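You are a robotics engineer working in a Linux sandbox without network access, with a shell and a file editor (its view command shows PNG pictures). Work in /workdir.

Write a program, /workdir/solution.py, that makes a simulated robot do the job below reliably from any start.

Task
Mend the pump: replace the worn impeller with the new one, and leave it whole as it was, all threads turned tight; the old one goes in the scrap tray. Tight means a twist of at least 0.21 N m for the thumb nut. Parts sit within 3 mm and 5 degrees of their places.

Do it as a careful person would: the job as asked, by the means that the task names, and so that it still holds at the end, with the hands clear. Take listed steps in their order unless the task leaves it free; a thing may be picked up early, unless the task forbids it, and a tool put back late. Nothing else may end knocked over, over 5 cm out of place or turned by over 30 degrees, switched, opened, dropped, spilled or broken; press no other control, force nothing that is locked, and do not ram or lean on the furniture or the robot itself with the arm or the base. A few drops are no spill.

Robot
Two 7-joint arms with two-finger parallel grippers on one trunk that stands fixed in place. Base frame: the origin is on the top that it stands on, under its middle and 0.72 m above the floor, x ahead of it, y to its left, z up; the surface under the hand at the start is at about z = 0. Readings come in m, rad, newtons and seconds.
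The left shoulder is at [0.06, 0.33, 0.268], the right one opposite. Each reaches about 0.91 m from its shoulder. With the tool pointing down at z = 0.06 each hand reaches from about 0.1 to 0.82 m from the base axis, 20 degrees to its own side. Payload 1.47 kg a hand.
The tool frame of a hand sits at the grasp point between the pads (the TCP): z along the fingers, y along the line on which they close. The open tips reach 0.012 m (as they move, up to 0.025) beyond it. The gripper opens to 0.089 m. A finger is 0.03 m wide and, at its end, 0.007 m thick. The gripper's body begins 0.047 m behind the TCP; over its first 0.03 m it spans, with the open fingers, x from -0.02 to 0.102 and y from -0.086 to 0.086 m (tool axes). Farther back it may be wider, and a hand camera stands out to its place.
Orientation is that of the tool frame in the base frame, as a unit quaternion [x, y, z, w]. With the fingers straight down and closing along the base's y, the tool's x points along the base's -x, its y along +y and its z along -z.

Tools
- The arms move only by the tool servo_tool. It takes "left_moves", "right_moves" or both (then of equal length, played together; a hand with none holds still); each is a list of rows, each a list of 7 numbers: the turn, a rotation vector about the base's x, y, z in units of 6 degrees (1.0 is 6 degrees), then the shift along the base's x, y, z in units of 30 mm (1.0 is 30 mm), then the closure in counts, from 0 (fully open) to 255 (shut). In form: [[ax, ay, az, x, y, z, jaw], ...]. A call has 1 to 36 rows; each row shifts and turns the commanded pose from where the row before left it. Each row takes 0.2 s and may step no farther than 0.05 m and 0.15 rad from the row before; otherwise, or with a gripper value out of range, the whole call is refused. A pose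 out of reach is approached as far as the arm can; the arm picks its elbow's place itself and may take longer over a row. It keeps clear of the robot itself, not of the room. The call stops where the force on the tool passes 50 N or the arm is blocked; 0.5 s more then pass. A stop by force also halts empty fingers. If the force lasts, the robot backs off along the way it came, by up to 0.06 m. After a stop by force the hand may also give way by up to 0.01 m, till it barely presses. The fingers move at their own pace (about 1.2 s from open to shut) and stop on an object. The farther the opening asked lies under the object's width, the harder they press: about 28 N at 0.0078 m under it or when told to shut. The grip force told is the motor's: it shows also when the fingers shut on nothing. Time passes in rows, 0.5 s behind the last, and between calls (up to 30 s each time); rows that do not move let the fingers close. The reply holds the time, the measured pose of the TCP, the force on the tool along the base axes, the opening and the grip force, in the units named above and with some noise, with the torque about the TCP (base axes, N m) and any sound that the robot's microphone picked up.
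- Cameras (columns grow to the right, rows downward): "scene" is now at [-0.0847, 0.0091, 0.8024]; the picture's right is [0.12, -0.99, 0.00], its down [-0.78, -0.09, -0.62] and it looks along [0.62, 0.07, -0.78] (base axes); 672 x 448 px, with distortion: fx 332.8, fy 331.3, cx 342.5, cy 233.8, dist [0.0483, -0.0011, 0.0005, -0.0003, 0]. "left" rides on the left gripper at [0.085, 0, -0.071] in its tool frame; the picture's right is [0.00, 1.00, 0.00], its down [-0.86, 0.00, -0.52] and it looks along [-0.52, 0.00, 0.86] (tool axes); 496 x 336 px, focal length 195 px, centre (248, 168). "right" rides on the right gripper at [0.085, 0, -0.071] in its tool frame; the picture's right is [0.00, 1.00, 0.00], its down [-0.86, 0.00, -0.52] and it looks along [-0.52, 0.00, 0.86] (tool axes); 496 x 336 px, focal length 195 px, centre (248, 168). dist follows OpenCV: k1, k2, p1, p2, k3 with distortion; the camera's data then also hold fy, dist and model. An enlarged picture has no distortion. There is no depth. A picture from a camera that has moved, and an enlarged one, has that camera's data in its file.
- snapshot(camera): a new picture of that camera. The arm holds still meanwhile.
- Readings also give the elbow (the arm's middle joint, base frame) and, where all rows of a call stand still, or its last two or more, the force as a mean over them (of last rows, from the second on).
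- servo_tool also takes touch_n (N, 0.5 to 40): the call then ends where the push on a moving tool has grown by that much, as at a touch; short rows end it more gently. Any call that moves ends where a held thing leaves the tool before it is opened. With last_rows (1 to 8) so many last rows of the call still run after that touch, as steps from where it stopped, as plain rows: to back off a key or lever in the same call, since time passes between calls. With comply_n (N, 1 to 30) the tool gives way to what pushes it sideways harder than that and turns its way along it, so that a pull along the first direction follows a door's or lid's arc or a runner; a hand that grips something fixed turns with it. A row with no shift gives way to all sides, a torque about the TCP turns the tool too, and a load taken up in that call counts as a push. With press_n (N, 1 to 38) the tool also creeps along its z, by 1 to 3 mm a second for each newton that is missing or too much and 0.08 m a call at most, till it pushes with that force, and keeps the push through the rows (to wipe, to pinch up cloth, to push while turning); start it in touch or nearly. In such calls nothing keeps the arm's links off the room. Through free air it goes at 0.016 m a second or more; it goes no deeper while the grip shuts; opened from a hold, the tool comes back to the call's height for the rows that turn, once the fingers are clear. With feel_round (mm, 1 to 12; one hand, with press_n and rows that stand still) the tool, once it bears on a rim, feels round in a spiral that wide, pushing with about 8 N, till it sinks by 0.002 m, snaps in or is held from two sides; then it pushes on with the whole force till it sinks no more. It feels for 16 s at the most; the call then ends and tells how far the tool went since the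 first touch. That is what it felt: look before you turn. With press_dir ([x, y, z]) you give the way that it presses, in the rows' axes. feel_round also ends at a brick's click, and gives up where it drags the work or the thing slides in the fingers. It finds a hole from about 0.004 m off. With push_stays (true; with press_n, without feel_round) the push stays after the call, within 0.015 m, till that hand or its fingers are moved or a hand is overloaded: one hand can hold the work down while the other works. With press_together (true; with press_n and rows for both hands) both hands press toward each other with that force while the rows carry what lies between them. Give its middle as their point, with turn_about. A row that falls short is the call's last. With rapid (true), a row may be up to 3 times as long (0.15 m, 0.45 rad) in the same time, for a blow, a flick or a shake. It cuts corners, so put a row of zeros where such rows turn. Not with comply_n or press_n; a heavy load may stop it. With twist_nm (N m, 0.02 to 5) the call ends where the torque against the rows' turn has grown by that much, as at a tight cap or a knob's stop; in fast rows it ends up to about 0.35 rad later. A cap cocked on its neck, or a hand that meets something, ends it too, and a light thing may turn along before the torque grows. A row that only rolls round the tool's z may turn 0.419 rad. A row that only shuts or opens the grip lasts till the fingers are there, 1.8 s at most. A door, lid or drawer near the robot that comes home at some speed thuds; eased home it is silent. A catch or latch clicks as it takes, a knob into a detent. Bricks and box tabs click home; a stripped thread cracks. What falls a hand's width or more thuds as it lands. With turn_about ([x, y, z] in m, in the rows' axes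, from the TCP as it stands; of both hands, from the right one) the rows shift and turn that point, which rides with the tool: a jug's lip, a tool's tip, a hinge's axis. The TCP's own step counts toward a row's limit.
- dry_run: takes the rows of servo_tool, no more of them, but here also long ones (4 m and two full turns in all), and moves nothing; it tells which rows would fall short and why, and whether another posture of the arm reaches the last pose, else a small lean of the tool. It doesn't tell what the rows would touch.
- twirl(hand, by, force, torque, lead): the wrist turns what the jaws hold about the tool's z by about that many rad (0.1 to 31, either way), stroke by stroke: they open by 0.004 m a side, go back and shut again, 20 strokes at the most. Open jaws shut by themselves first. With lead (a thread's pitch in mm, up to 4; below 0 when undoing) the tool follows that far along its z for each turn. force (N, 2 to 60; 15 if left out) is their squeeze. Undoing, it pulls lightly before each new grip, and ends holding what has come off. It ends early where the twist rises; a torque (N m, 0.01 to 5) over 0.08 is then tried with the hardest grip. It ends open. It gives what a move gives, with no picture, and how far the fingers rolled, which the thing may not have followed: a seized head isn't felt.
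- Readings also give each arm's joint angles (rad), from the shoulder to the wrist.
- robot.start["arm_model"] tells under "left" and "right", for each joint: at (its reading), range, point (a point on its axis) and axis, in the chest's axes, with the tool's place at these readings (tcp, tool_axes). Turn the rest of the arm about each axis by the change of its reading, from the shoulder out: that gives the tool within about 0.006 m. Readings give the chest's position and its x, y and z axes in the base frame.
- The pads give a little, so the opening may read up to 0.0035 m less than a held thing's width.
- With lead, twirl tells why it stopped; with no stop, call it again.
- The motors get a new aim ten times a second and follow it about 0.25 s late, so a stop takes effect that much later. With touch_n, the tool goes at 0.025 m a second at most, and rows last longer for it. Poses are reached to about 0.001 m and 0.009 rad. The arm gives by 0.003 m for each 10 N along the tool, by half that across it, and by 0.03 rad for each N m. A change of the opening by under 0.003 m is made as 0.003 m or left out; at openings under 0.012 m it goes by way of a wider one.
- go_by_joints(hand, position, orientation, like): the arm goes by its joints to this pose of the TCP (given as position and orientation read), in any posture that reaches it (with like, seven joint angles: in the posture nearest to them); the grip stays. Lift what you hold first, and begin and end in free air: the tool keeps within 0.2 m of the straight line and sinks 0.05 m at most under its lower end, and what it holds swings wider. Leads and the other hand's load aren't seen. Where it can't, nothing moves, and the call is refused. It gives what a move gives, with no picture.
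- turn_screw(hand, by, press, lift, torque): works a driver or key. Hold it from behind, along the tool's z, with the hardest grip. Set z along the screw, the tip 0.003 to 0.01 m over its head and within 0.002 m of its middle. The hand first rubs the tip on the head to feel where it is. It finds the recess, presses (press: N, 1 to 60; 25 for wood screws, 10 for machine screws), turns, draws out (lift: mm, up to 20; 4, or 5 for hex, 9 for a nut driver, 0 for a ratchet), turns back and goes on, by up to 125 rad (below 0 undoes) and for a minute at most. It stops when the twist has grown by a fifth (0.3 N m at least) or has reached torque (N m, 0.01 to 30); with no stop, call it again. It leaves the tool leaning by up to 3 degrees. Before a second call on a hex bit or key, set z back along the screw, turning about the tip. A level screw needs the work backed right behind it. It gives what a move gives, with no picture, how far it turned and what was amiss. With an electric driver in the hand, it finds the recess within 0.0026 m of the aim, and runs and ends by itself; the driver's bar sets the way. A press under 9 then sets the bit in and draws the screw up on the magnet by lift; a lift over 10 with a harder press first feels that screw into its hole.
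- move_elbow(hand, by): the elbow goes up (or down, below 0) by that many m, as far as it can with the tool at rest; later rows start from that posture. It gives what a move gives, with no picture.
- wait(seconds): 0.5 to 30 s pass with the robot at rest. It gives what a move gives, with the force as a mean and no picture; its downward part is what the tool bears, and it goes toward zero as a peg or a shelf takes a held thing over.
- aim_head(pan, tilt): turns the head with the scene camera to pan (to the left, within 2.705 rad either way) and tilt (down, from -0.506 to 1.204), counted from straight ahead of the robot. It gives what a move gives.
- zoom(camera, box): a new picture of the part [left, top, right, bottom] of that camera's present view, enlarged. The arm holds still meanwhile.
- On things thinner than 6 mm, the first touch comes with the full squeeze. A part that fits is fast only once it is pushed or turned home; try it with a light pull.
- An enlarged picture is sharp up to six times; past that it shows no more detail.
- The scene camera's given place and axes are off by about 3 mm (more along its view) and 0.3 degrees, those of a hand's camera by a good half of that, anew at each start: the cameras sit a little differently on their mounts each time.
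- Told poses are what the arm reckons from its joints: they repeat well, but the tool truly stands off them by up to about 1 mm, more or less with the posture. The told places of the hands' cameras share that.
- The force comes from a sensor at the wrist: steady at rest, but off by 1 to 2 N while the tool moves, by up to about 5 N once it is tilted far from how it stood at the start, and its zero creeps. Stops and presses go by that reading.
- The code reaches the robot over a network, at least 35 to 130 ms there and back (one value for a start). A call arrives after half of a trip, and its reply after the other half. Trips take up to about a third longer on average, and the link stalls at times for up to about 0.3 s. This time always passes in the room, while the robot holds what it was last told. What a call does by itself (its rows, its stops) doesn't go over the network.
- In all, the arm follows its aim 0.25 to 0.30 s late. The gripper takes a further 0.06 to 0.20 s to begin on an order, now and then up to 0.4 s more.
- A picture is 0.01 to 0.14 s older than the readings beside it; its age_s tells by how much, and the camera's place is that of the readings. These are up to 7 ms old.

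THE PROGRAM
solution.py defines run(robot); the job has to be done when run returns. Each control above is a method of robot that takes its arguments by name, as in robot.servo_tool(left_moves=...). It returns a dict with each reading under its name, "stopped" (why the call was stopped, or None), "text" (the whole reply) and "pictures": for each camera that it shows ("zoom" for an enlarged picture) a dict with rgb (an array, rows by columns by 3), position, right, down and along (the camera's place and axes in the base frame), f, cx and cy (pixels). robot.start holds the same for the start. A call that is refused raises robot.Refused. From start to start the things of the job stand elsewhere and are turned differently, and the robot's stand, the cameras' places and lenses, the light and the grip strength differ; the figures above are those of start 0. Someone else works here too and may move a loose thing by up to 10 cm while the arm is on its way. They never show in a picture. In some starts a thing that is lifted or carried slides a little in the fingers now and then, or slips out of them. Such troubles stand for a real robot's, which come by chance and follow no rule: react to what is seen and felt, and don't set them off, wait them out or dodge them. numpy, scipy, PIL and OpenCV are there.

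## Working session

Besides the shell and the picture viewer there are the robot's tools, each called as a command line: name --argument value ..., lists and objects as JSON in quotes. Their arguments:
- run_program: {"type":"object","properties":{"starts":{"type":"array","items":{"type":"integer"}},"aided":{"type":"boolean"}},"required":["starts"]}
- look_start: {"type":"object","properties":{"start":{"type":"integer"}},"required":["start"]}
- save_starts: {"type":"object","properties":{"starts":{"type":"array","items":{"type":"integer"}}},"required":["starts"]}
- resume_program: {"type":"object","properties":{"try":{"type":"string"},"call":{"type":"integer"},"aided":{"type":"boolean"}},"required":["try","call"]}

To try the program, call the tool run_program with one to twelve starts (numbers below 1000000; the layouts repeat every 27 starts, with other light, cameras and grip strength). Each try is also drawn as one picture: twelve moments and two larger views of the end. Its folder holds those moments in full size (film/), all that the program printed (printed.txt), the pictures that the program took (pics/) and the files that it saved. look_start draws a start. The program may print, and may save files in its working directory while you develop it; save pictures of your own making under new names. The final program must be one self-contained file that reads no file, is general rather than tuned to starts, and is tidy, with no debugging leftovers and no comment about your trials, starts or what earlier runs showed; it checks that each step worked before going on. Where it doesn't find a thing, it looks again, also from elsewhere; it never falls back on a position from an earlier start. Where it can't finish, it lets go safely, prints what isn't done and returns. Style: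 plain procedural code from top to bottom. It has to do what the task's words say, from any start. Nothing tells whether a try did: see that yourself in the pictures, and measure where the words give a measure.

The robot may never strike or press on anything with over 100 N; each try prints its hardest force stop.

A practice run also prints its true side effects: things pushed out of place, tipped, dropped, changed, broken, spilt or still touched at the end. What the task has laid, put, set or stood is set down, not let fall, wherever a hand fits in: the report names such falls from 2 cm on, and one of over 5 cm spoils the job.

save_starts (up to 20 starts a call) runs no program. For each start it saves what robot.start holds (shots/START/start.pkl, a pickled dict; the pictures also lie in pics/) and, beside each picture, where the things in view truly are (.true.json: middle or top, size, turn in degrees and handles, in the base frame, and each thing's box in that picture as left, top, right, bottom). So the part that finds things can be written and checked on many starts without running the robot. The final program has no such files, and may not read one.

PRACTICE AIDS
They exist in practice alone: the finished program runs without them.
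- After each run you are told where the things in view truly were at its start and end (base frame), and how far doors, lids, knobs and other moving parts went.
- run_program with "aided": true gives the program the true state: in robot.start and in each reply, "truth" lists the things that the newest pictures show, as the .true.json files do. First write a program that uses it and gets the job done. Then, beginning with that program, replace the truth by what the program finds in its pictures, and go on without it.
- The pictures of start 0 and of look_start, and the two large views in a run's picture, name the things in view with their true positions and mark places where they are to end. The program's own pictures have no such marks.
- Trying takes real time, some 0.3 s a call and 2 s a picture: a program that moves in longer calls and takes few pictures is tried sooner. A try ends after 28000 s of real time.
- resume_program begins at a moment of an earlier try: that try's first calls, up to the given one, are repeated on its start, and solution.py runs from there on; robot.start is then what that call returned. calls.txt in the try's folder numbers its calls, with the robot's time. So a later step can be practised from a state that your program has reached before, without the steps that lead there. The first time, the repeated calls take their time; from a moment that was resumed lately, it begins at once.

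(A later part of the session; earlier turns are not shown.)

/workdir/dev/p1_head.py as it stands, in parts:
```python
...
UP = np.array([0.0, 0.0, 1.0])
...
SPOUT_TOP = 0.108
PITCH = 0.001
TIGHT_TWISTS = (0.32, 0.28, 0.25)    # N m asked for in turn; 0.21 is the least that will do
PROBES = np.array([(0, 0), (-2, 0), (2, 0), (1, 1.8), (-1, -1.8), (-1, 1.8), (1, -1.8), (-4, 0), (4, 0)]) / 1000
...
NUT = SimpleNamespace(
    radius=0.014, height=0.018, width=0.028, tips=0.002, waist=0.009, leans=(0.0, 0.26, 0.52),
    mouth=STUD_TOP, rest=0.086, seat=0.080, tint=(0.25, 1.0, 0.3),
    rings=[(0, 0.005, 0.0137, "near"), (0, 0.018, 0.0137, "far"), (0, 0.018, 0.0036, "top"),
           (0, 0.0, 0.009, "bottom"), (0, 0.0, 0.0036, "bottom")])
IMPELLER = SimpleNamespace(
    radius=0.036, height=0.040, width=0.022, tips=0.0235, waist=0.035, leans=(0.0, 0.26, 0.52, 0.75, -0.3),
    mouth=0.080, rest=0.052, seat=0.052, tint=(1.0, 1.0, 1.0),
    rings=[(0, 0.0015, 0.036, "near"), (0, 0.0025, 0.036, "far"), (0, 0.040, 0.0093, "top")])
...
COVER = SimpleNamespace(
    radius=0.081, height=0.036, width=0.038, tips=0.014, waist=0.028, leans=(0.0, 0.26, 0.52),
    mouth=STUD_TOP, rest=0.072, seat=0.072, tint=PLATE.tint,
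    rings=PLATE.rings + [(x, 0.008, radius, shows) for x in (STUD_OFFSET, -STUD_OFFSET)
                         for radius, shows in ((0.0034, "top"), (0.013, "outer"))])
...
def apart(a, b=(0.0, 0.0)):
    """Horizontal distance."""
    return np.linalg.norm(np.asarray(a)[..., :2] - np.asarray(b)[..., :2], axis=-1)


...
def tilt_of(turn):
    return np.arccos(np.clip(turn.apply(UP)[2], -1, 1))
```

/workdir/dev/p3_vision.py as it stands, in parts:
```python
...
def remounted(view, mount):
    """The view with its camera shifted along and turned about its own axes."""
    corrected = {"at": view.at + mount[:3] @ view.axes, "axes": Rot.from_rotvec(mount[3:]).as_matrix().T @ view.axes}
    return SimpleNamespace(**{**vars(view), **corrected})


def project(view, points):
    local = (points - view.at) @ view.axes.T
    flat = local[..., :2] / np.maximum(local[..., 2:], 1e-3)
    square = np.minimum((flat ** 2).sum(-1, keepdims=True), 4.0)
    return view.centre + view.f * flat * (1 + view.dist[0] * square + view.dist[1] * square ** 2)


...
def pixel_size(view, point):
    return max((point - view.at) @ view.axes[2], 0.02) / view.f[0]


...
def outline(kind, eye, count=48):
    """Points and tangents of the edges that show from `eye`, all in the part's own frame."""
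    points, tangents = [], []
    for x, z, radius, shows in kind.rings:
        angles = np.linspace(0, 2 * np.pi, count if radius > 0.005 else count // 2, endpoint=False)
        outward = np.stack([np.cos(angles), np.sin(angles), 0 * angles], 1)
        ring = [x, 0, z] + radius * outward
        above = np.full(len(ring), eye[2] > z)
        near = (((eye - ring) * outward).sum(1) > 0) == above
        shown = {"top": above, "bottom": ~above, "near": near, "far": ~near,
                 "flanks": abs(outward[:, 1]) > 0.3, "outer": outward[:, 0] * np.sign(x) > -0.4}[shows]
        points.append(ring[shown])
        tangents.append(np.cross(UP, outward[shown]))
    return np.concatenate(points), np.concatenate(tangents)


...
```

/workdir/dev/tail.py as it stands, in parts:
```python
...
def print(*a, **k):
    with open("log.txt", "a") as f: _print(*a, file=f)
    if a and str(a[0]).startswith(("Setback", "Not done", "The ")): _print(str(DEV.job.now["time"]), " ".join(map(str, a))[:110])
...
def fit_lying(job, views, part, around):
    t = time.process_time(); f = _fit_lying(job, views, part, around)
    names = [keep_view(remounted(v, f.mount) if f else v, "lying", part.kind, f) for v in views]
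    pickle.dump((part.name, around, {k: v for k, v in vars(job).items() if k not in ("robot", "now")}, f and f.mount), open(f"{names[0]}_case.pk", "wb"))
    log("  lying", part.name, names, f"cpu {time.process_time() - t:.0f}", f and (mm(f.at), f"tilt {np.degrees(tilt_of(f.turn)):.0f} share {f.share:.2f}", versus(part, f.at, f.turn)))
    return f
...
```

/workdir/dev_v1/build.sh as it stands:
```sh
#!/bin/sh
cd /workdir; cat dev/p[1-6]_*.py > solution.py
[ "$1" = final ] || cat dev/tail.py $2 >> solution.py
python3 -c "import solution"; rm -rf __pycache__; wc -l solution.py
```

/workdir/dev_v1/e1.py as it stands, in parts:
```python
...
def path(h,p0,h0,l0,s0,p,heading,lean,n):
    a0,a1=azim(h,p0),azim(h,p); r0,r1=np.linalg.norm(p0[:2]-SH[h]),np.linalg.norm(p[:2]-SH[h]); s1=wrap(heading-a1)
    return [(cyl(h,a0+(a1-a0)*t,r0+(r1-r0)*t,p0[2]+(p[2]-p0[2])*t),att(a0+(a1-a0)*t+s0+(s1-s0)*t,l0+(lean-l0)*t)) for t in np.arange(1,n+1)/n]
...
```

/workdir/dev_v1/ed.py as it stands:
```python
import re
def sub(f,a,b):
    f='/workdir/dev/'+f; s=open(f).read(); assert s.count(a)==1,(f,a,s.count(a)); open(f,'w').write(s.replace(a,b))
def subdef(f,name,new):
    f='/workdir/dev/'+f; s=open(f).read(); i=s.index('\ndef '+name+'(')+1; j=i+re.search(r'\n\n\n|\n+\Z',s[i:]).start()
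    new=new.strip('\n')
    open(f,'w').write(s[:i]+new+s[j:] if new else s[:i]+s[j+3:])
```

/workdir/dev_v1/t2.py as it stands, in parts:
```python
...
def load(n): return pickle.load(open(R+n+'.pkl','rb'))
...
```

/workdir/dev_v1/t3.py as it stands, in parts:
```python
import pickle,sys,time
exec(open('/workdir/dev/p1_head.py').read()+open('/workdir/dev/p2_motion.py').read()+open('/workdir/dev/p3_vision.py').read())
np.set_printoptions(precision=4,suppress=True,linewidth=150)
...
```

View /workdir/dev/v.png

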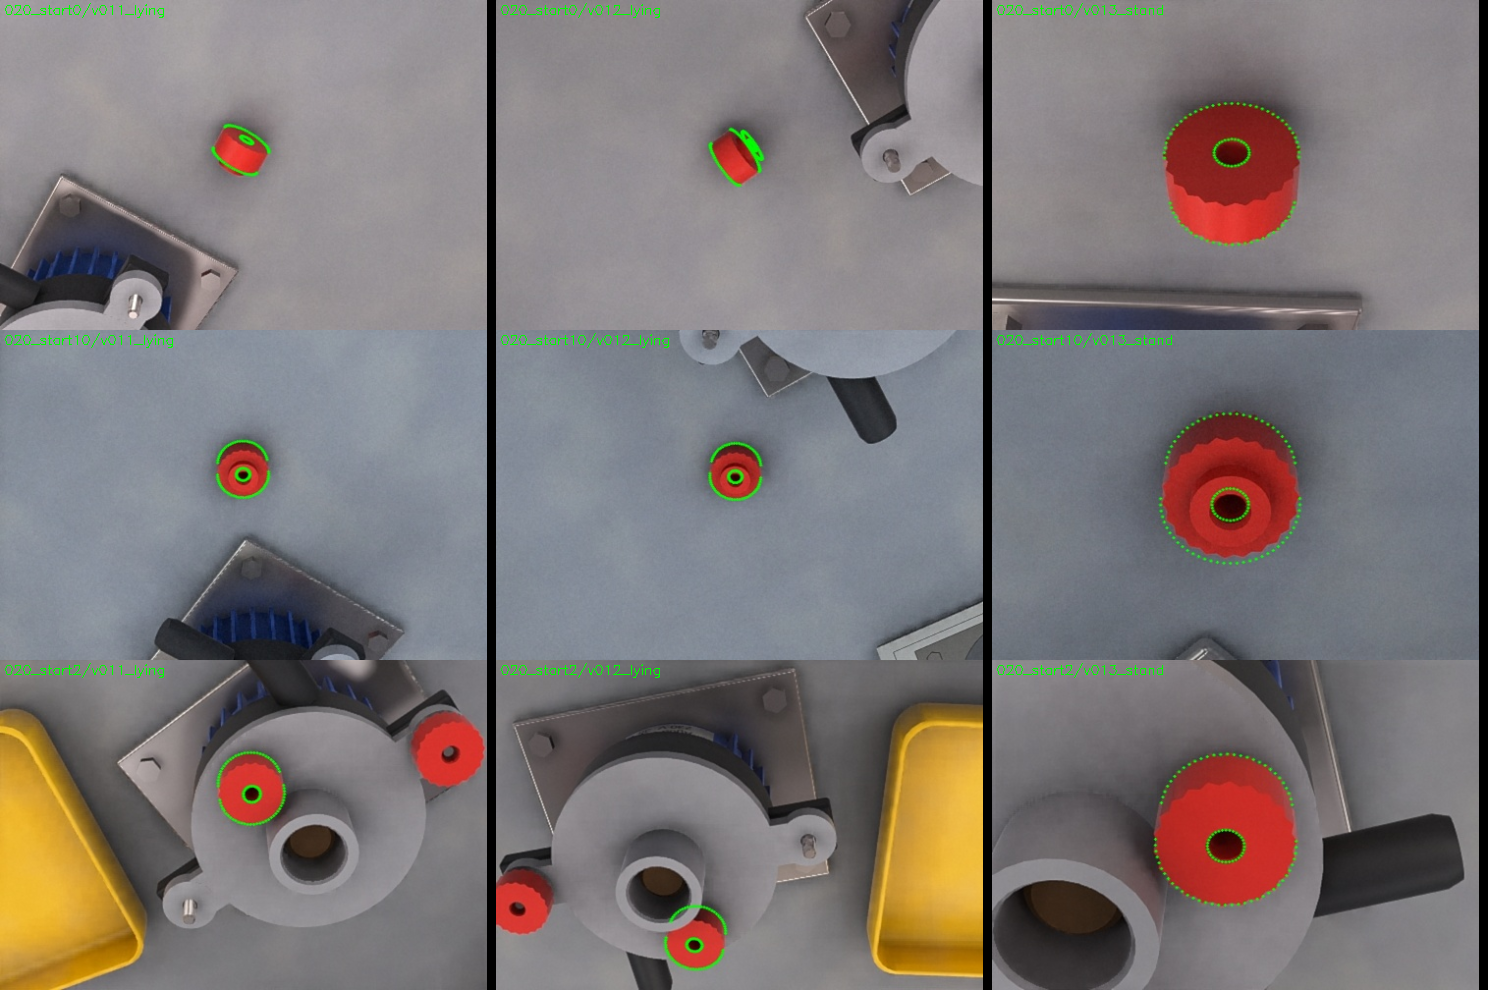

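```bash
cd /workdir; ls runs/020_start24/film; grep -v "dry:" runs/020_start11/log.txt | grep -v "   true " | sed -n '/ 322.1 #179/,$p' | grep -v "lying\|snapshot" | cut -c1-200 | tail -22; grep -v "dry:" runs/020_start24/log.txt | tail -14 | cut -c1-250;  grep -v "dry:" runs/020_start2/log.txt | tail -8 | cut -c1-250
```

```text
00_0s.png
01_31s.png
02_62s.png
03_85s.png
04_108s.png
05_138s.png
06_171s.png
07_221s.png
08_283s.png
09_353s.png
10_447s.png
11_542s.png
[ 555.0 #294]   choose_grasp ('thumb nut', ('right', [-0.26, 0.0]))
[ 567.8 #296]   look thumb nut v059 at [364.8, 137.6, 0.0] moved [0.8, -0.8] share 0.57 err [1.8, -0.4, 0.0] true tilt 180 yaw 35.0
[ 579.9 #306]   choose_grasp ('thumb nut', ('right', [-0.26, 0.0]))
[ 592.4 #308]   look thumb nut v063 at [364.5, 137.7, 0.0] moved [0.4, -0.7] share 0.57 err [1.5, -0.3, 0.0] true tilt 180 yaw 35.0
[ 604.6 #318]   choose_grasp ('thumb nut', ('right', [2.88, 0.52]))
[ 613.7 #320]   look thumb nut v067 at [362.6, 137.5, 0.0] moved [1.2, -2.8] share 0.57 err [-0.4, -0.5, 0.0] true tilt 180 yaw 35.0
Setback: the thumb nut is not where it seemed to be
[ 635.4 #333]   choose_grasp ('thumb nut', ('right', [-0.26, 0.0]))
[ 647.7 #335]   look thumb nut v071 at [364.7, 137.8, 0.0] moved [0.8, -0.5] share 0.56 err [1.7, -0.2, 0.0] true tilt 180 yaw 35.0
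[ 659.8 #345]   choose_grasp ('thumb nut', ('right', [-0.26, 0.0]))
[ 672.9 #347]   look thumb nut v075 at [365.0, 138.1, 0.0] moved [1.0, -0.2] share 0.58 err [2.0, 0.1, 0.0] true tilt 180 yaw 35.0
[ 685.0 #357]   choose_grasp ('thumb nut', ('right', [2.88, 0.52]))
[ 694.7 #359]   look thumb nut v079 at [363.2, 138.3, 0.0] moved [1.6, -2.0] share 0.85 err [0.2, 0.3, 0.0] true tilt 180 yaw 35.0
[ 701.0 #363]    stop {'touch_n': 6}  [374.6, 134.4, 54.9] [0.0, 0.1, 0.0] 0.01 0.0396 
Setback: the fingers met something on the way to the thumb nut
[ 707.7 #366]   choose_grasp ('thumb nut', ('right', [-0.26, 0.0]))
[ 713.9 #368]   look thumb nut v080 at [364.7, 137.4, 0.0] moved [1.6, -0.9] share 0.57 err [1.7, -0.6, 0.0] true tilt 180 yaw 35.0
[ 726.0 #378]   choose_grasp ('thumb nut', ('right', [-0.26, 0.0]))
[ 738.7 #380]   look thumb nut v084 at [364.7, 138.0, 0.0] moved [1.6, -0.7] share 0.57 err [1.7, -0.0, 0.0] true tilt 180 yaw 35.0
[ 750.9 #390]   choose_grasp ('thumb nut', ('right', [-0.26, 0.0]))
[ 763.6 #392]   look thumb nut v088 at [364.6, 137.3, 0.0] moved [-1.7, 0.2] share 0.58 err [1.6, -0.7, 0.0] true tilt 180 yaw 35.0
[ 775.8 #401]   choose_grasp ('thumb nut', None)
[ 520.8 #273]   choose_grasp ('thumb nut', ('right', [2.62, 0.52]))
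[ 522.3 #274]    note {} None [344.7, 186.2, 112.2] [-0.3, 0.2, 0.4] -0.01 0.0888 the right forearm leant on something, up to 31 N hardest press of base, trunk or arm so far: 45 N
Setback: the right hand fell short
[ 523.1 #275]    note {} None [345.0, 186.4, 112.1] [-0.2, 0.1, 0.4] -0.01 0.0888 the right forearm leant on something, up to 38 N hardest press of base, trunk or arm so far: 47 N
[ 525.5 #276]    note {'touch_n': 15} None [344.3, 183.4, 137.6] [-0.1, 0.1, 0.5] -0.01 0.0888 the right forearm leant on something, up to 34 N hardest press of base, trunk or arm so far: 47 N
[ 525.5 #277]   choose_grasp ('thumb nut', ('right', [2.62, 0.52]))
[ 527.3 #278]    stop {} stopped in row 4 (right hand): the arm was blocked (forearm on something outside); the commanded pose is now the measured one [343.8, 185.6, 111.3] [-0.2, 0.1, 0.3] -0.01 0.0888 the right forearm leant on something, up to 12 
Setback: stopped in row 4 (right hand): the arm was blocked (forearm on something outside); the commanded pose is now the measured one
[ 527.3 #278] == withdraw dry runs 69
[ 528.1 #279]    note {} None [343.9, 185.7, 111.1] [-0.4, 0.1, 0.3] -0.01 0.0888 the right forearm leant on something, up to 6 N hardest press of base, trunk or arm so far: 47 N
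[ 530.8 #280]    note {'touch_n': 15} None [344.1, 185.5, 147.8] [0.0, 0.3, 0.2] 0.01 0.0888 the right forearm leant on something, up to 8 N hardest press of base, trunk or arm so far: 47 N
[ 538.7 #282]    note {} None [243.5, -671.1, 453.6] [-0.1, 0.2, 0.2] 0.0 0.0888 hardest press of base, trunk or arm so far: 47 N
[ 541.7 #283]    note {} None [-86.5, -647.6, 459.6] [-0.1, 0.4, 0.4] 0.0 0.0888 hardest press of base, trunk or arm so far: 47 N
Not done: take off the second nut; take off the cover; lay the worn impeller in the scrap tray; fit the new impeller; fit the cover; fit and tighten the first nut; fit and tighten the second nut
[ 371.3 #206]   snapshot right v026
[ 380.2 #212]   lying thumb nut ['v027', 'v028'] cpu 0 None
[ 384.7 #215]   lying thumb nut ['v029', 'v030'] cpu 7 ([266.9, 102.2, 2.2], 'tilt 6 share 0.67', 'err [0.7, 0.0, -3.8] true tilt 180 yaw 88.0')
[ 384.7 #215] RETRIEVED True [267.7, 102.0, 0.0] False
[ 384.7 #215]    TRUE thumb nut [0.267, 0.102, 0.015] tilt 180 [0.006, 0.024]
[ 384.7 #215]    TRUE thumb nut [0.24, -0.018, 0.089] tilt 0 [0.08, 0.098]
[ 384.7 #215] == <lambda> thumb nut dry runs 35
[ 384.7 #215]   choose_grasp ('thumb nut', None)
```

View /workdir/runs/020_start24/film.png

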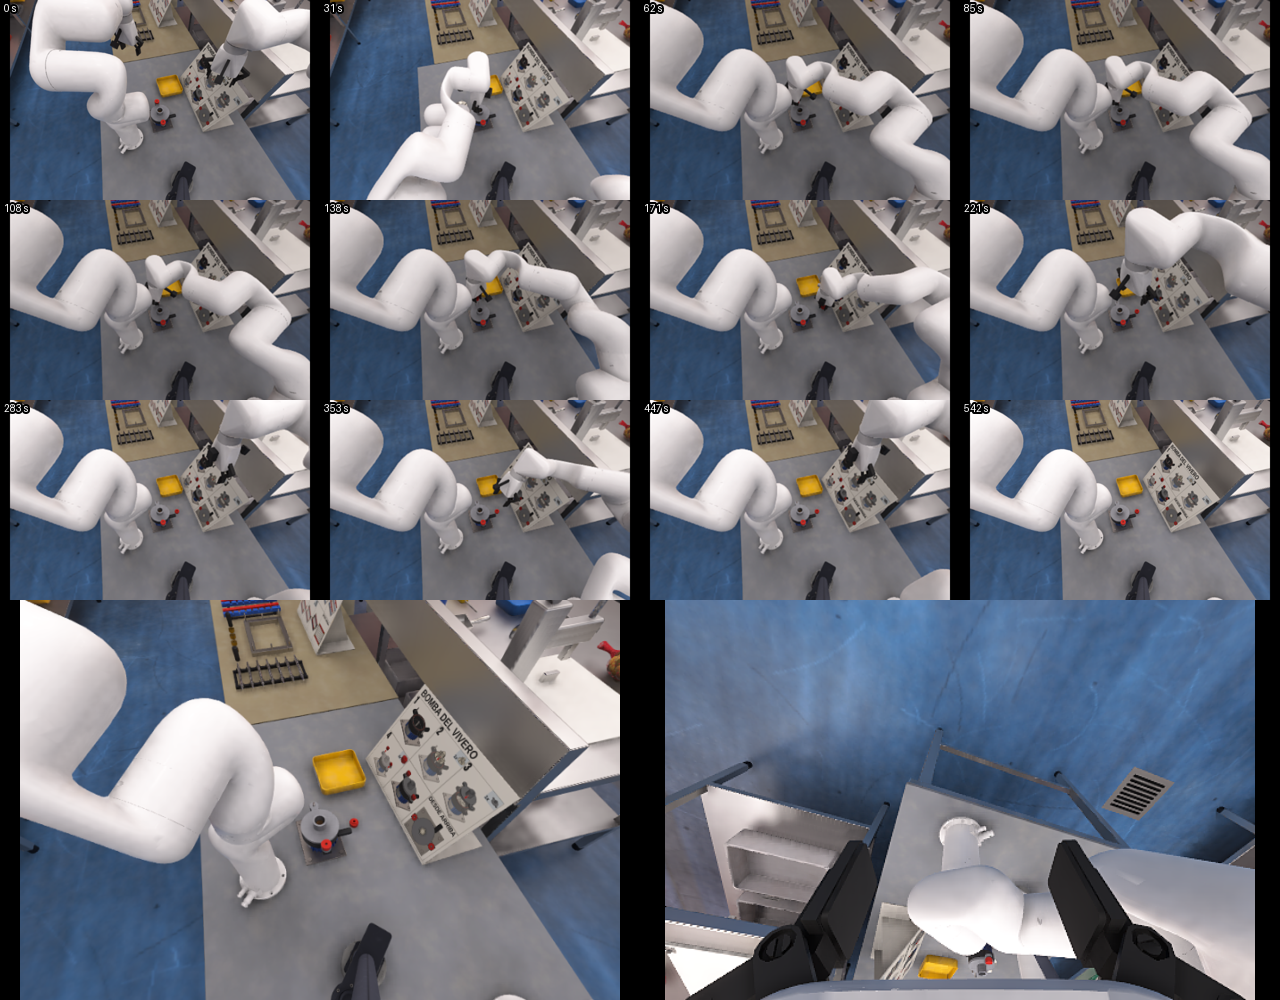

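```bash
cd /workdir; grep -h "left the tool" runs/01[4-8]*/log.txt /dev/null -H | sed 's/stopped in row/row/; s/the held thing left the tool; the commanded pose is now the measured one//' | cut -c1-170; grep -H "slipped" runs/01[4-8]*/log.txt | cut -c1-120
cat > dev/elb.py <<'EOF'
import sys, glob, pickle, numpy as np
np.set_printoptions(precision=2, suppress=True, linewidth=170)
for f in sorted(glob.glob(sys.argv[1] + "/v*.pkl"))[::int(sys.argv[2])]:
    raw, im, now, hand, fit = pickle.load(open(f, "rb"))
    if hand: print(f[-16:], now["time"], hand, np.array(now[hand + "_position"]), "elbow", np.array(now[hand + "_elbow"]), np.array(now[hand + "_joint angles"]))
EOF
python3 dev/elb.py runs/020_start24 2
```

```text
runs/017_start0/log.txt:[ 120.7 #46]    stop {} row 24 (left hand):  [492.6, 213.2, 154.8] [-0.6, -0.1, -0.1] 0.0 0.0 heard: thud
runs/017_start0/log.txt:[ 492.5 #256]    stop {} row 16 (left hand):  [376.7, 31.6, 100.0] [-0.5, -11.9, -2.9] 0.0 0.0 
runs/017_start0/log.txt:Setback: row 16 (left hand): 
runs/017_start0/log.txt:[ 512.4 #271]    stop {} row 16 (left hand):  [379.9, 31.4, 102.7] [-0.8, -8.5, -1.2] 0.02 0.0 
runs/017_start0/log.txt:Setback: row 16 (left hand): 
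runs/017_start12/log.txt:[ 232.2 #89]    stop {'touch_n': 36} row 8 (left hand):  [449.6, 59.5, 140.2] [0.5, 0.4, 0.0] 0.01 0.0047 
runs/017_start21/log.txt:[ 241.0 #95]    stop {} row 16 (right hand):  [279.0, 209.8, 88.9] [0.3, 0.1, 0.2] -0.01 0.0048 
runs/017_start5/log.txt:[ 312.7 #150]    stop {} row 6 (right hand):  [640.7, -231.1, 166.1] [0.0, -0.3, 0.0] -0.01 0.0 
runs/017_start9/log.txt:[ 328.9 #154]    stop {} row 8 (left hand):  [279.3, -118.4, 157.2] [-1.0, 0.5, 0.3] 0.01 0.0 heard: thud
runs/018_start12/log.txt:[ 330.3 #171]    stop {'touch_n': 36} row 8 (left hand):  [441.0, 68.8, 130.6] [0.0, 0.1, 0.0] 0.01 0.0 
runs/018_start12/log.txt:[ 416.2 #213]    stop {} row 10 (left hand):  [448.6, 167.2, 166.3] [0.1, 1.1, 0.0] -0.04 0.0 heard: thud
runs/017_start0/log.txt:Setback: the thumb nut slipped out of the fingers
runs/017_start12/log.txt:Setback: the pump cover slipped out of the fingers
runs/017_start21/log.txt:Setback: the pump cover slipped out of the fingers
runs/017_start5/log.txt:Setback: the new impeller slipped out of the fingers
runs/017_start9/log.txt:Setback: the pump cover slipped out of the fingers
runs/018_start12/log.txt:Setback: the worn impeller slipped out of the fingers
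runs/018_start12/log.txt:Setback: the worn impeller slipped out of the fingers
4/v003_stand.pkl 32.3 left [0.24 0.26 0.19] elbow [-0.17  0.17  0.37] [-0.48 -1.36  0.65  2.86  0.64  1.58  1.46]
4/v005_stand.pkl 49.8 right [0.29 0.3  0.18] elbow [ 0.18 -0.11  0.43] [ 0.95  0.84  0.51  1.03 -0.39  1.35 -0.17]
4/v007_right.pkl 181.2 right [0.38 0.08 0.35] elbow [ 0.12 -0.26  0.55] [ 0.83  0.15  0.08  1.51 -0.01  1.48  1.61]
4/v009_lying.pkl 189.9 right [0.21 0.17 0.35] elbow [ 0.1  -0.24  0.55] [ 0.84  0.16  0.5   1.52 -0.08  1.48 -1.54]
4/v011_right.pkl 205.9 right [0.39 0.07 0.35] elbow [ 0.13 -0.26  0.55] [ 0.68  0.16  0.24  1.5  -0.04  1.49  1.63]
4/v013_lying.pkl 214.6 right [0.21 0.17 0.35] elbow [ 0.11 -0.25  0.55] [ 0.7   0.17  0.66  1.52 -0.1   1.47 -1.52]
4/v015_right.pkl 230.6 right [0.39 0.07 0.35] elbow [ 0.13 -0.26  0.55] [ 0.6   0.17  0.32  1.5  -0.05  1.49  1.64]
4/v017_lying.pkl 239.3 right [0.21 0.17 0.35] elbow [ 0.12 -0.25  0.55] [ 0.62  0.2   0.75  1.51 -0.14  1.49 -1.5 ]
4/v019_right.pkl 255.3 right [0.39 0.07 0.35] elbow [ 0.13 -0.26  0.55] [ 0.51  0.17  0.43  1.5  -0.08  1.49  1.66]
4/v021_lying.pkl 264.0 right [0.21 0.17 0.35] elbow [ 0.12 -0.25  0.55] [ 0.54  0.21  0.87  1.51 -0.17  1.49 -1.48]
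4/v023_right.pkl 283.4 right [0.39 0.07 0.35] elbow [ 0.14 -0.27  0.55] [ 0.41  0.17  0.54  1.51 -0.1   1.48  1.67]
4/v025_lying.pkl 292.1 right [0.21 0.17 0.35] elbow [ 0.14 -0.25  0.54] [ 0.38  0.27  1.07  1.5  -0.24  1.51 -1.43]
4/v027_right.pkl 308.0 right [0.39 0.07 0.35] elbow [ 0.14 -0.27  0.55] [ 0.27  0.19  0.7   1.51 -0.12  1.49  1.69]
4/v029_lying.pkl 316.6 right [0.21 0.17 0.35] elbow [ 0.17 -0.25  0.53] [ 0.23  0.4   1.34  1.5  -0.39  1.55 -1.33]
4/v031_right.pkl 332.3 right [0.39 0.07 0.35] elbow [ 0.15 -0.28  0.55] [ 0.14  0.22  0.86  1.5  -0.16  1.5   1.71]
4/v033_lying.pkl 341.0 right [0.21 0.17 0.35] elbow [ 0.21 -0.25  0.51] [ 0.18  0.59  1.55  1.49 -0.59  1.63 -1.2 ]
4/v035_right.pkl 367.1 right [0.39 0.07 0.35] elbow [ 0.16 -0.28  0.54] [ 0.05  0.27  0.99  1.48 -0.22  1.52  1.75]
4/v037_lying.pkl 375.8 right [0.21 0.17 0.35] elbow [ 0.23 -0.24  0.5 ] [ 0.2   0.68  1.62  1.47 -0.69  1.68 -1.14]
4/v039_right.pkl 396.6 right [0.39 0.07 0.35] elbow [ 0.17 -0.28  0.54] [ 0.    0.28  1.06  1.49 -0.24  1.51  1.77]
4/v041_lying.pkl 405.3 right [0.21 0.17 0.35] elbow [ 0.24 -0.24  0.49] [ 0.21  0.74  1.68  1.46 -0.74  1.73 -1.11]
4/v043_right.pkl 420.8 right [0.39 0.07 0.35] elbow [ 0.17 -0.29  0.54] [-0.03  0.29  1.1   1.5  -0.26  1.51  1.78]
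4/v045_lying.pkl 429.5 right [0.21 0.17 0.35] elbow [ 0.25 -0.24  0.48] [ 0.21  0.78  1.71  1.45 -0.79  1.75 -1.08]
4/v047_right.pkl 446.9 right [0.39 0.07 0.35] elbow [ 0.17 -0.29  0.54] [-0.06  0.3   1.14  1.5  -0.28  1.52  1.8 ]
4/v049_lying.pkl 455.6 right [0.21 0.17 0.35] elbow [ 0.25 -0.23  0.48] [ 0.22  0.81  1.74  1.45 -0.82  1.77 -1.06]
4/v051_right.pkl 475.5 right [0.39 0.07 0.35] elbow [ 0.18 -0.29  0.54] [-0.11  0.34  1.23  1.5  -0.33  1.52  1.82]
4/v053_lying.pkl 484.2 right [0.21 0.17 0.35] elbow [ 0.26 -0.23  0.47] [ 0.22  0.85  1.78  1.45 -0.86  1.8  -1.04]
4/v055_right.pkl 500.4 right [0.39 0.07 0.35] elbow [ 0.18 -0.3   0.54] [-0.15  0.36  1.28  1.51 -0.35  1.52  1.85]
4/v057_lying.pkl 509.1 right [0.21 0.17 0.35] elbow [ 0.26 -0.23  0.46] [ 0.25  0.88  1.79  1.44 -0.89  1.83 -1.03]
```

```bash
cd /workdir; cat dev/t7.py; ls runs/020_start*/*case.pk | wc -l; nproc; for s in 0 2 4 5 8 10 11 24; do grep "lying" runs/020_start$s/log.txt | head -7 | cut -c1-170 | sed "s/^/$s /"; done | awk '{print $1,$7,$8,$9,$10,$11,$12,$13,$14,$15,$16,$17,$18,$19,$20}' | head -60
```

```text
exec(open('/workdir/dev/vis.py').read())
def load(f):
    raw,png,now,hand,fit=pickle.load(open(f,'rb'))
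    rgb=cv2.imdecode(png,1)[...,::-1]
    v=SimpleNamespace(**raw,lab=cv2.cvtColor(rgb.astype(np.float32)/255,cv2.COLOR_RGB2Lab))
    job=SimpleNamespace(now=now); v.hidden=behind_fingers(job,hand,v.at) if hand else (lambda p:p[:,2]>9)
    return v,job,hand,fit
if __name__=='__main__':
  for f in sorted(glob.glob('/workdir/runs/01[56]*/v*_held.pkl')):
    v,job,hand,fit=load(f); w=job.now[hand+'_gripper_width']
    kind=min((NUT,COVER,IMPELLER),key=lambda k:abs(k.width-w))
    p,R=tool_pose(job,hand); h,l=heading_and_lean(R)
    g=grip_for(kind,l); own=R*g[1].inv(); at=p-own.apply(g[0])
    yaws=np.radians(np.arange(-8,9,2)) if kind is COVER else [0]
    s,a,t=best_match(v,kind,lattice(at,0.003,0.001),[own*upright(y) for y in yaws],0.001)
    r=fit_outline([v],kind,a,t,np.array([0.003,0.003,0,0,0,0.05*(kind is COVER)]))
    x=min(job.now['truth'],key=lambda x:np.linalg.norm(np.array(x.get('centre',[9,9,9]))-p))
    tr=np.array(x['centre'])-own.apply(UP)*kind.height/2
    print(f[14:],x['name'],'score %.2f share %.2f'%(s,r.share),'shift',(own.inv().apply(r.at-at)*1000).round(1),'true',(own.inv().apply(tr-at)*1000).round(1),'yaw',np.degrees((own.inv()*r.turn).as_rotvec()[2]).round(1))
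179
2
0 nut ['v011', 'v012'] cpu 6 ([317.8, 77.2, 14.1], 'tilt 89 share 0.69', 'err [-0.2,
0 nut ['v015', 'v016'] cpu 7 ([169.1, 70.8, -3.9], 'tilt 1 share 0.76', '') 
0 nut ['v019', 'v020'] cpu 7 ([169.1, 71.5, -4.4], 'tilt 1 share 0.76', '') 
0 nut ['v023', 'v024'] cpu 7 ([212.0, 340.3, -4.3], 'tilt 1 share 0.78', 'err [-0.1,
0 nut ['v027', 'v028'] cpu 7 ([211.9, 340.5, -4.4], 'tilt 1 share 0.75', 'err [-0.2,
0 nut ['v031', 'v032'] cpu 7 ([211.9, 340.1, -5.1], 'tilt 2 share 0.76', 'err [-0.3,
0 nut ['v035', 'v036'] cpu 7 ([211.9, 340.3, -5.1], 'tilt 1 share 0.78', 'err [-0.3,
2 nut ['v011', 'v012'] cpu 8 ([275.5, 57.5, 80.1], 'tilt 3 share 0.94', 'err [0.4,
2 nut ['v015', 'v016'] cpu 8 ([275.4, 57.5, 80.9], 'tilt 2 share 0.94', 'err [0.3,
2 nut ['v019', 'v020'] cpu 8 ([275.7, 57.5, 80.4], 'tilt 2 share 0.92', 'err [0.6,
2 nut ['v023', 'v024'] cpu 8 ([384.4, 79.7, 0.3], 'tilt 0 share 1.00', 'err [0.4,
2 nut ['v027', 'v028'] cpu 0 None        
2 nut ['v029', 'v030'] cpu 7 ([266.9, 102.2, 2.2], 'tilt 6 share 0.67', 'err [0.7,
4 nut ['v011', 'v012'] cpu 7 ([94.2, 256.4, -6.5], 'tilt 1 share 0.74', '') 
5 nut ['v011', 'v012'] cpu 7 ([339.5, -34.6, -3.3], 'tilt 0 share 0.81', 'err [-2.5,
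5 nut ['v015', 'v016'] cpu 7 ([339.5, -34.4, -3.4], 'tilt 1 share 0.80', 'err [-2.4,
5 nut ['v019', 'v020'] cpu 7 ([339.7, -34.4, -3.2], 'tilt 0 share 0.83', 'err [-2.4,
5 nut ['v023', 'v024'] cpu 7 ([339.7, -34.6, -3.6], 'tilt 1 share 0.81', 'err [-2.4,
5 nut ['v027', 'v028'] cpu 7 ([338.4, -32.9, -1.9], 'tilt 10 share 0.81', 'err [-2.6,
5 nut ['v031', 'v032'] cpu 7 ([339.6, -34.3, -3.6], 'tilt 1 share 0.83', 'err [-2.3,
5 nut ['v035', 'v036'] cpu 7 ([339.6, -34.8, -3.5], 'tilt 2 share 0.78', 'err [-2.5,
8 nut ['v011', 'v012'] cpu 7 ([671.7, 186.2, 14.2], 'tilt 90 share 0.64', 'err [1.5,
8 nut ['v015', 'v016'] cpu 7 ([247.6, -14.5, -4.5], 'tilt 1 share 0.77', '') 
8 nut ['v019', 'v020'] cpu 7 ([247.7, -14.6, -3.7], 'tilt 1 share 0.79', '') 
8 nut ['v023', 'v024'] cpu 6 ([247.5, -14.7, -3.6], 'tilt 3 share 0.75', '') 
8 nut ['v027', 'v028'] cpu 7 ([247.3, -14.5, -4.3], 'tilt 3 share 0.75', '') 
8 nut ['v031', 'v032'] cpu 7 ([247.7, -14.5, -4.9], 'tilt 0 share 0.74', '') 
8 nut ['v035', 'v036'] cpu 7 ([247.6, -14.7, -4.0], 'tilt 1 share 0.78', '') 
10 nut ['v011', 'v012'] cpu 7 ([440.9, -25.4, -3.8], 'tilt 0 share 0.75', 'err [0.9,
10 nut ['v015', 'v016'] cpu 6 ([442.5, -23.6, -3.1], 'tilt 13 share 0.81', 'err [1.1,
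10 nut ['v019', 'v020'] cpu 6 ([440.9, -25.7, -4.0], 'tilt 2 share 0.75', 'err [1.0,
10 nut ['v023', 'v024'] cpu 6 ([442.8, -23.6, -3.0], 'tilt 13 share 0.82', 'err [1.4,
10 nut ['v027', 'v028'] cpu 6 ([442.9, -23.8, -2.6], 'tilt 13 share 0.83', 'err [1.3,
10 nut ['v031', 'v032'] cpu 6 ([441.0, -25.5, -3.9], 'tilt 0 share 0.76', 'err [1.0,
10 nut ['v035', 'v036'] cpu 6 ([440.8, -25.5, -4.6], 'tilt 1 share 0.76', 'err [0.9,
11 nut ['v011', 'v012'] cpu 8 ([222.8, 137.1, 4.2], 'tilt 0 share 1.00', 'err [0.8,
11 nut ['v016', 'v017'] cpu 6 ([359.8, 141.9, 1.3], 'tilt 15 share 0.66', 'err [-1.5,
11 nut ['v020', 'v021'] cpu 7 ([368.0, 135.4, 1.5], 'tilt 15 share 0.60', 'err [3.0,
11 nut ['v025', 'v026'] cpu 7 ([359.7, 141.7, 1.5], 'tilt 16 share 0.62', 'err [-1.6,
11 nut ['v029', 'v030'] cpu 7 ([363.3, 138.5, -2.8], 'tilt 2 share 0.76', 'err [0.5,
11 nut ['v033', 'v034'] cpu 7 ([365.7, 138.4, -1.5], 'tilt 12 share 0.74', 'err [0.9,
11 nut ['v037', 'v038'] cpu 6 ([365.9, 138.0, -2.4], 'tilt 12 share 0.72', 'err [1.1,
24 nut ['v008', 'v009'] cpu 6 ([335.1, 190.0, -6.1], 'tilt 13 share 0.76', '') 
24 nut ['v012', 'v013'] cpu 6 ([332.7, 190.4, -7.2], 'tilt 0 share 0.75', '') 
24 nut ['v016', 'v017'] cpu 6 ([335.1, 190.0, -5.3], 'tilt 13 share 0.75', '') 
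24 nut ['v020', 'v021'] cpu 6 ([332.7, 190.2, -7.5], 'tilt 0 share 0.74', '') 
24 nut ['v024', 'v025'] cpu 6 ([332.7, 190.3, -7.2], 'tilt 0 share 0.75', '') 
24 nut ['v028', 'v029'] cpu 6 ([332.8, 190.2, -7.2], 'tilt 0 share 0.77', '') 
24 nut ['v032', 'v033'] cpu 6 ([335.1, 190.0, -6.5], 'tilt 12 share 0.77', '') 
```

```bash
cd /workdir; cat dev/vis.py; cat > dev/t8.py <<'EOF'
import sys
name=__name__; __name__='x'
exec(open('/workdir/dev/t7.py').read())
import time
def case(f):
    pname, around, jb, mount = pickle.load(open(f,'rb'))
    job=SimpleNamespace(**jb)
    for p in job.parts: p.kind = NUT if "nut" in p.name else COVER if "cover" in p.name else IMPELLER
    n=int(f.split('/')[-1][1:4]); d=f.rsplit('/',1)[0]
    vs=[load(f'{d}/v{k:03d}_lying.pkl') for k in (n,n+1)]
    part=next(p for p in job.parts if p.name==pname and p.lost)
    return job,[v[0] for v in vs],part,around,vs[1][1].now
def show(v,kind,fit,at):
    im=(cv2.cvtColor(v.lab,cv2.COLOR_Lab2BGR)*255).clip(0,255).astype(np.uint8)
    c=project(v,at); h=(kind.radius+0.012)/pixel_size(v,at); s=125/h
    im=cv2.warpAffine(im,np.array([[s,0,125-s*c[0]],[0,s,125-s*c[1]]]),(250,250),flags=cv2.INTER_CUBIC)
    if fit:
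        p,_=outline(kind,fit.turn.inv().apply(v.at-fit.at),40)
        for q in (project(remounted(v,fit.mount),fit.at+fit.turn.apply(p))-c)*s+125: cv2.circle(im,(int(q[0]*8),int(q[1]*8)),8,(0,255,0),-1,cv2.LINE_AA,3)
    return im
if name=='__main__':
    ims=[]
    for a in sys.argv[1:]:
        r,s,n=a.split(':'); f=f'/workdir/runs/{r}_start{s}/v{int(n):03d}_case.pk'
        job,vs,part,around,now=case(f); t=time.time()
        fit=fit_lying(job,vs,part,around)
        at=fit.at+fit.turn.apply(UP)*part.kind.height/2 if fit else around
        tr=[x for x in now.get('truth',[]) if x['name']==part.name]
        x=min(tr,key=lambda x:np.linalg.norm(np.array(x['centre'])-at)) if tr else None
        print(a,'%.0fs'%(time.time()-t),fit and ('tilt %.0f share %.2f'%(np.degrees(tilt_of(fit.turn)),fit.share),(at*1000).round(1).tolist()),x and (x['centre'],x['tilt']),flush=True)
        ims+=[show(v,part.kind,fit,at) for v in vs]
    while len(ims)%6: ims.append(0*ims[0])
    cv2.imwrite('/workdir/dev/v.png',np.vstack([np.hstack(ims[i:i+6]) for i in range(0,len(ims),6)]))
EOF
cat > /tmp/ed1.py <<'EOF'
import sys; sys.path.insert(0,'/workdir/dev')
from ed import *
sub('p1_head.py','''(0, 0.018, 0.0036, "top"),
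           (0, 0.0, 0.009, "bottom"), (0, 0.0, 0.0036, "bottom")])''','''(0, 0.018, 0.0036, "top"),
           (0, 0.0, 0.0036, "bottom")])''')
EOF
python3 /tmp/ed1.py; dev/build.sh final; python3 dev/t8.py 020:0:11 020:0:15 020:0:23 020:2:11 020:2:23 020:2:29 020:4:11 020:5:11 020:8:11 020:8:15 020:10:11 020:11:11 020:11:16 020:24:8 020:24:12
```

```text
import pickle,sys,time,glob,os,json
exec(''.join(open(f).read() for f in sorted(glob.glob('/workdir/dev/p[1-6]_*.py'))))
np.set_printoptions(precision=4,suppress=True,linewidth=150)
def bgr(view): return (cv2.cvtColor(view.lab,cv2.COLOR_Lab2BGR)*255).clip(0,255).astype(np.uint8).copy()
def draw(view,kind,at,turn,im=None):
    im=bgr(view) if im is None else im
    p,_=outline(kind,turn.inv().apply(view.at-at),64); w=at+turn.apply(p)
    for q,h in zip(project(view,w),view.hidden(w)): cv2.circle(im,(int(round(q[0]*8)),int(round(q[1]*8))),7,(255,0,255) if h else (0,255,0),-1,cv2.LINE_AA,3)
    return im
def tile(ims,cols,w=480,names=None,out='/workdir/dev/v.png'):
    h=w*ims[0].shape[0]//ims[0].shape[1]
    ims=[cv2.resize(i,(w,h),interpolation=cv2.INTER_AREA) for i in ims]
    for i,n in zip(ims,names or []): cv2.putText(i,str(n),(4,14),0,0.45,(0,255,255),1,cv2.LINE_AA)
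    while len(ims)%cols: ims.append(ims[0]*0)
    cv2.imwrite(out,np.vstack([np.hstack(ims[i:i+cols]) for i in range(0,len(ims),cols)]))
def old(n,mount=np.zeros(6),hand='left'):
    c,S=pickle.load(open('/workdir/runs/'+n+'.pkl','rb')); job=SimpleNamespace(now=S,mount={hand:mount}); return hand_view(job,hand,c),job
1444 solution.py
020:0:11 5s ('tilt 90 share 0.77', [303.9, 76.3, 13.2]) ([0.309, 0.077, 0.014], 90)
020:0:15 6s ('tilt 180 share 1.00', [169.1, 71.1, 8.6]) None
020:0:23 6s ('tilt 179 share 0.98', [211.5, 340.4, 8.4]) ([0.212, 0.341, 0.009], 180)
020:2:11 7s ('tilt 3 share 0.93', [275.4, 57.1, 88.7]) ([0.275, 0.057, 0.089], 0)
020:2:23 6s ('tilt 0 share 1.00', [384.4, 79.7, 8.7]) ([0.384, 0.08, 0.009], 0)
020:2:29 6s ('tilt 178 share 0.85', [268.0, 102.1, 15.5]) ([0.267, 0.102, 0.015], 180)
020:4:11 6s ('tilt 178 share 1.00', [94.1, 256.9, 6.4]) None
020:5:11 6s ('tilt 179 share 1.00', [339.5, -34.7, 9.2]) ([0.342, -0.034, 0.009], 180)
020:8:11 6s ('tilt 90 share 0.69', [673.6, 194.9, 13.6]) ([0.672, 0.194, 0.014], 90)
020:8:15 6s ('tilt 180 share 1.00', [247.6, -14.4, 8.2]) None
020:10:11 5s ('tilt 180 share 1.00', [440.8, -25.4, 8.9]) ([0.44, -0.026, 0.009], 180)
020:11:11 6s ('tilt 0 share 1.00', [222.8, 137.1, 12.1]) ([0.222, 0.137, 0.013], 0)
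020:11:16 5s ('tilt 180 share 0.98', [363.6, 138.5, 9.0]) ([0.363, 0.138, 0.009], 180)
020:24:8 5s ('tilt 180 share 1.00', [332.8, 190.5, 6.4]) None
020:24:12 5s ('tilt 179 share 1.00', [332.8, 190.5, 5.6]) None
```

View /workdir/dev/v.png

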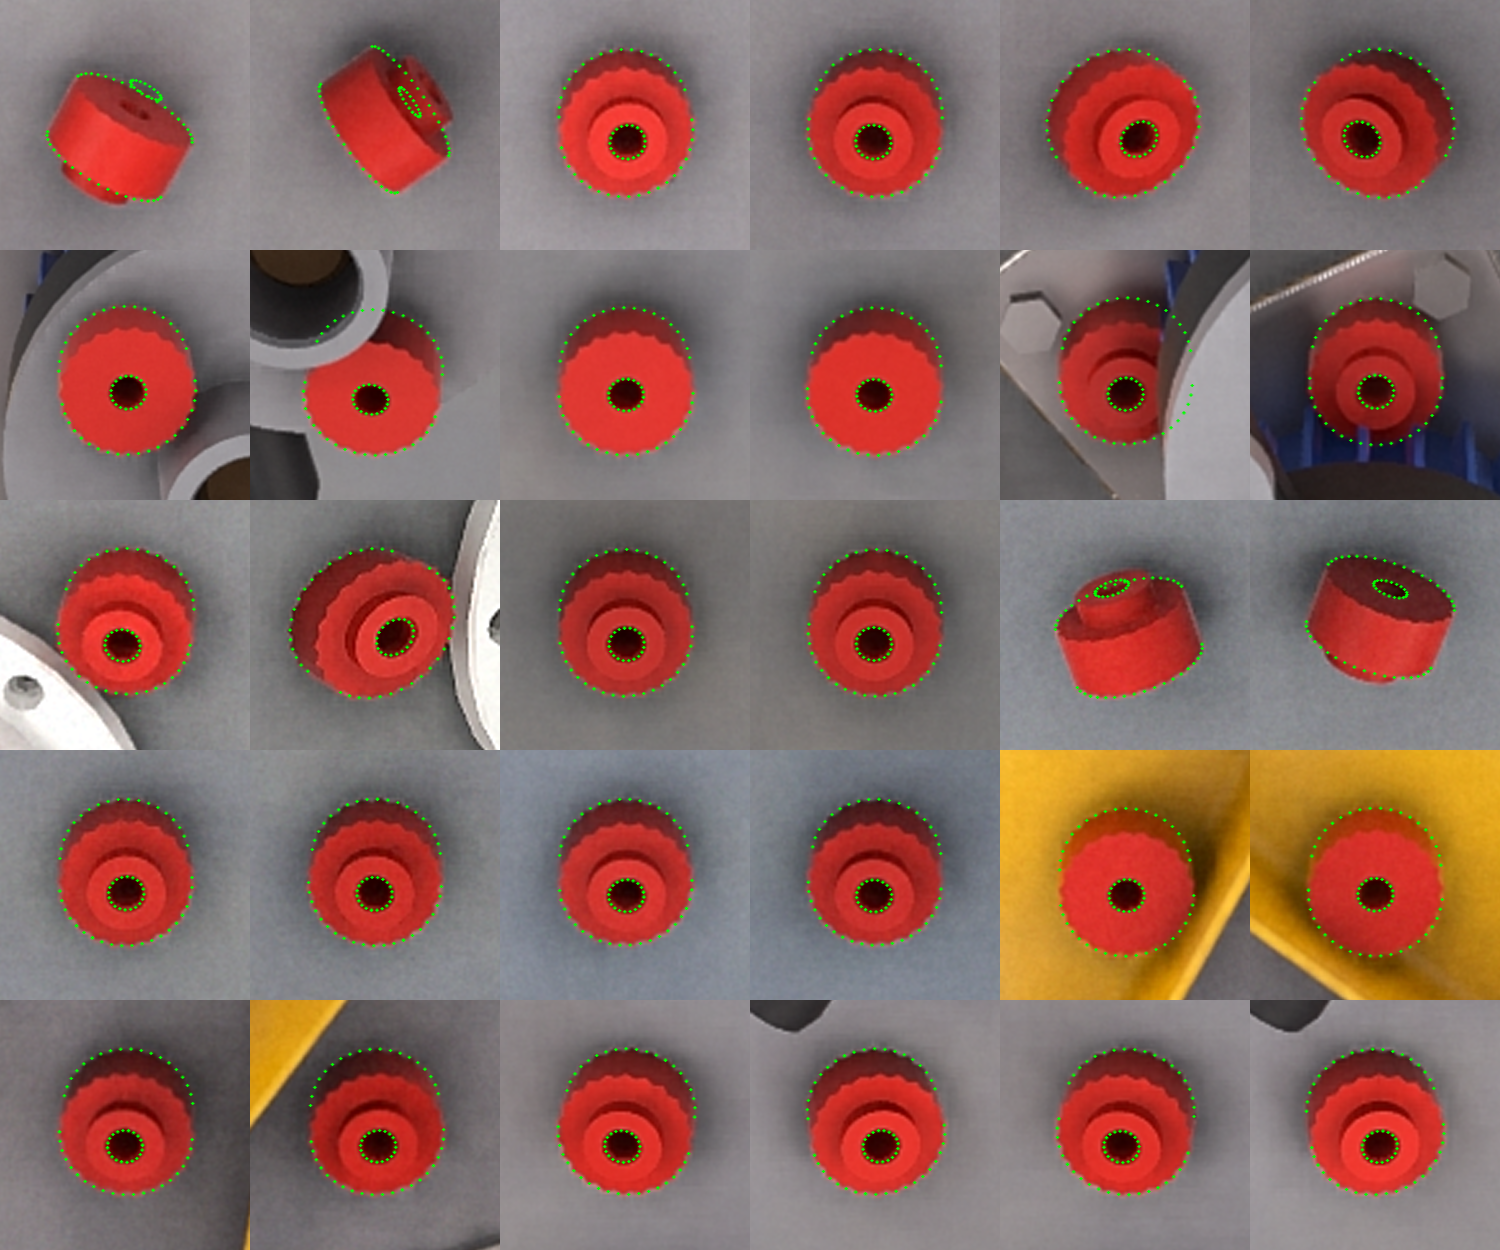

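```bash
cd /workdir; cat > /tmp/ed1.py <<'EOF'
import sys; sys.path.insert(0,'/workdir/dev')
from ed import *
sub('p1_head.py','''           (0, 0.0, 0.0036, "bottom")])''','''           (0, 0.0, 0.009, "collar"), (0, 0.0, 0.0036, "bottom")])''')
sub('p3_vision.py','''        shown = {"top": above, "bottom": ~above, "near": near, "far": ~near,
''','''        past_knurl = apart(ring + (eye - ring) * COLLAR / (eye[2] + 1e-9)) > NUT.radius + 0.0007
        shown = {"top": above, "bottom": ~above, "near": near, "far": ~near, "collar": near & past_knurl,
''')
sub('p1_head.py','''PITCH = 0.001
''','''COLLAR = 0.005               # the height of the collar under a nut's knurl
PITCH = 0.001
''')
sub('p1_head.py','''rings=[(0, 0.005, 0.0137, "near")''','''rings=[(0, COLLAR, 0.0137, "near")''')
EOF
python3 /tmp/ed1.py; dev/build.sh final; python3 dev/t8.py 020:0:11 020:8:11 020:0:23 020:2:29 020:4:11 020:2:11
```

```text
1446 solution.py
020:0:11 6s ('tilt 90 share 0.71', [308.8, 76.5, 14.4]) ([0.309, 0.077, 0.014], 90)
020:8:11 7s ('tilt 90 share 0.71', [673.7, 194.9, 13.3]) ([0.672, 0.194, 0.014], 90)
020:0:23 7s ('tilt 179 share 0.98', [211.5, 340.4, 8.4]) ([0.212, 0.341, 0.009], 180)
020:2:29 7s ('tilt 178 share 0.85', [268.0, 102.1, 15.5]) ([0.267, 0.102, 0.015], 180)
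020:4:11 7s ('tilt 178 share 1.00', [94.1, 256.9, 6.4]) None
020:2:11 8s ('tilt 3 share 0.93', [275.4, 57.1, 88.7]) ([0.275, 0.057, 0.089], 0)
```

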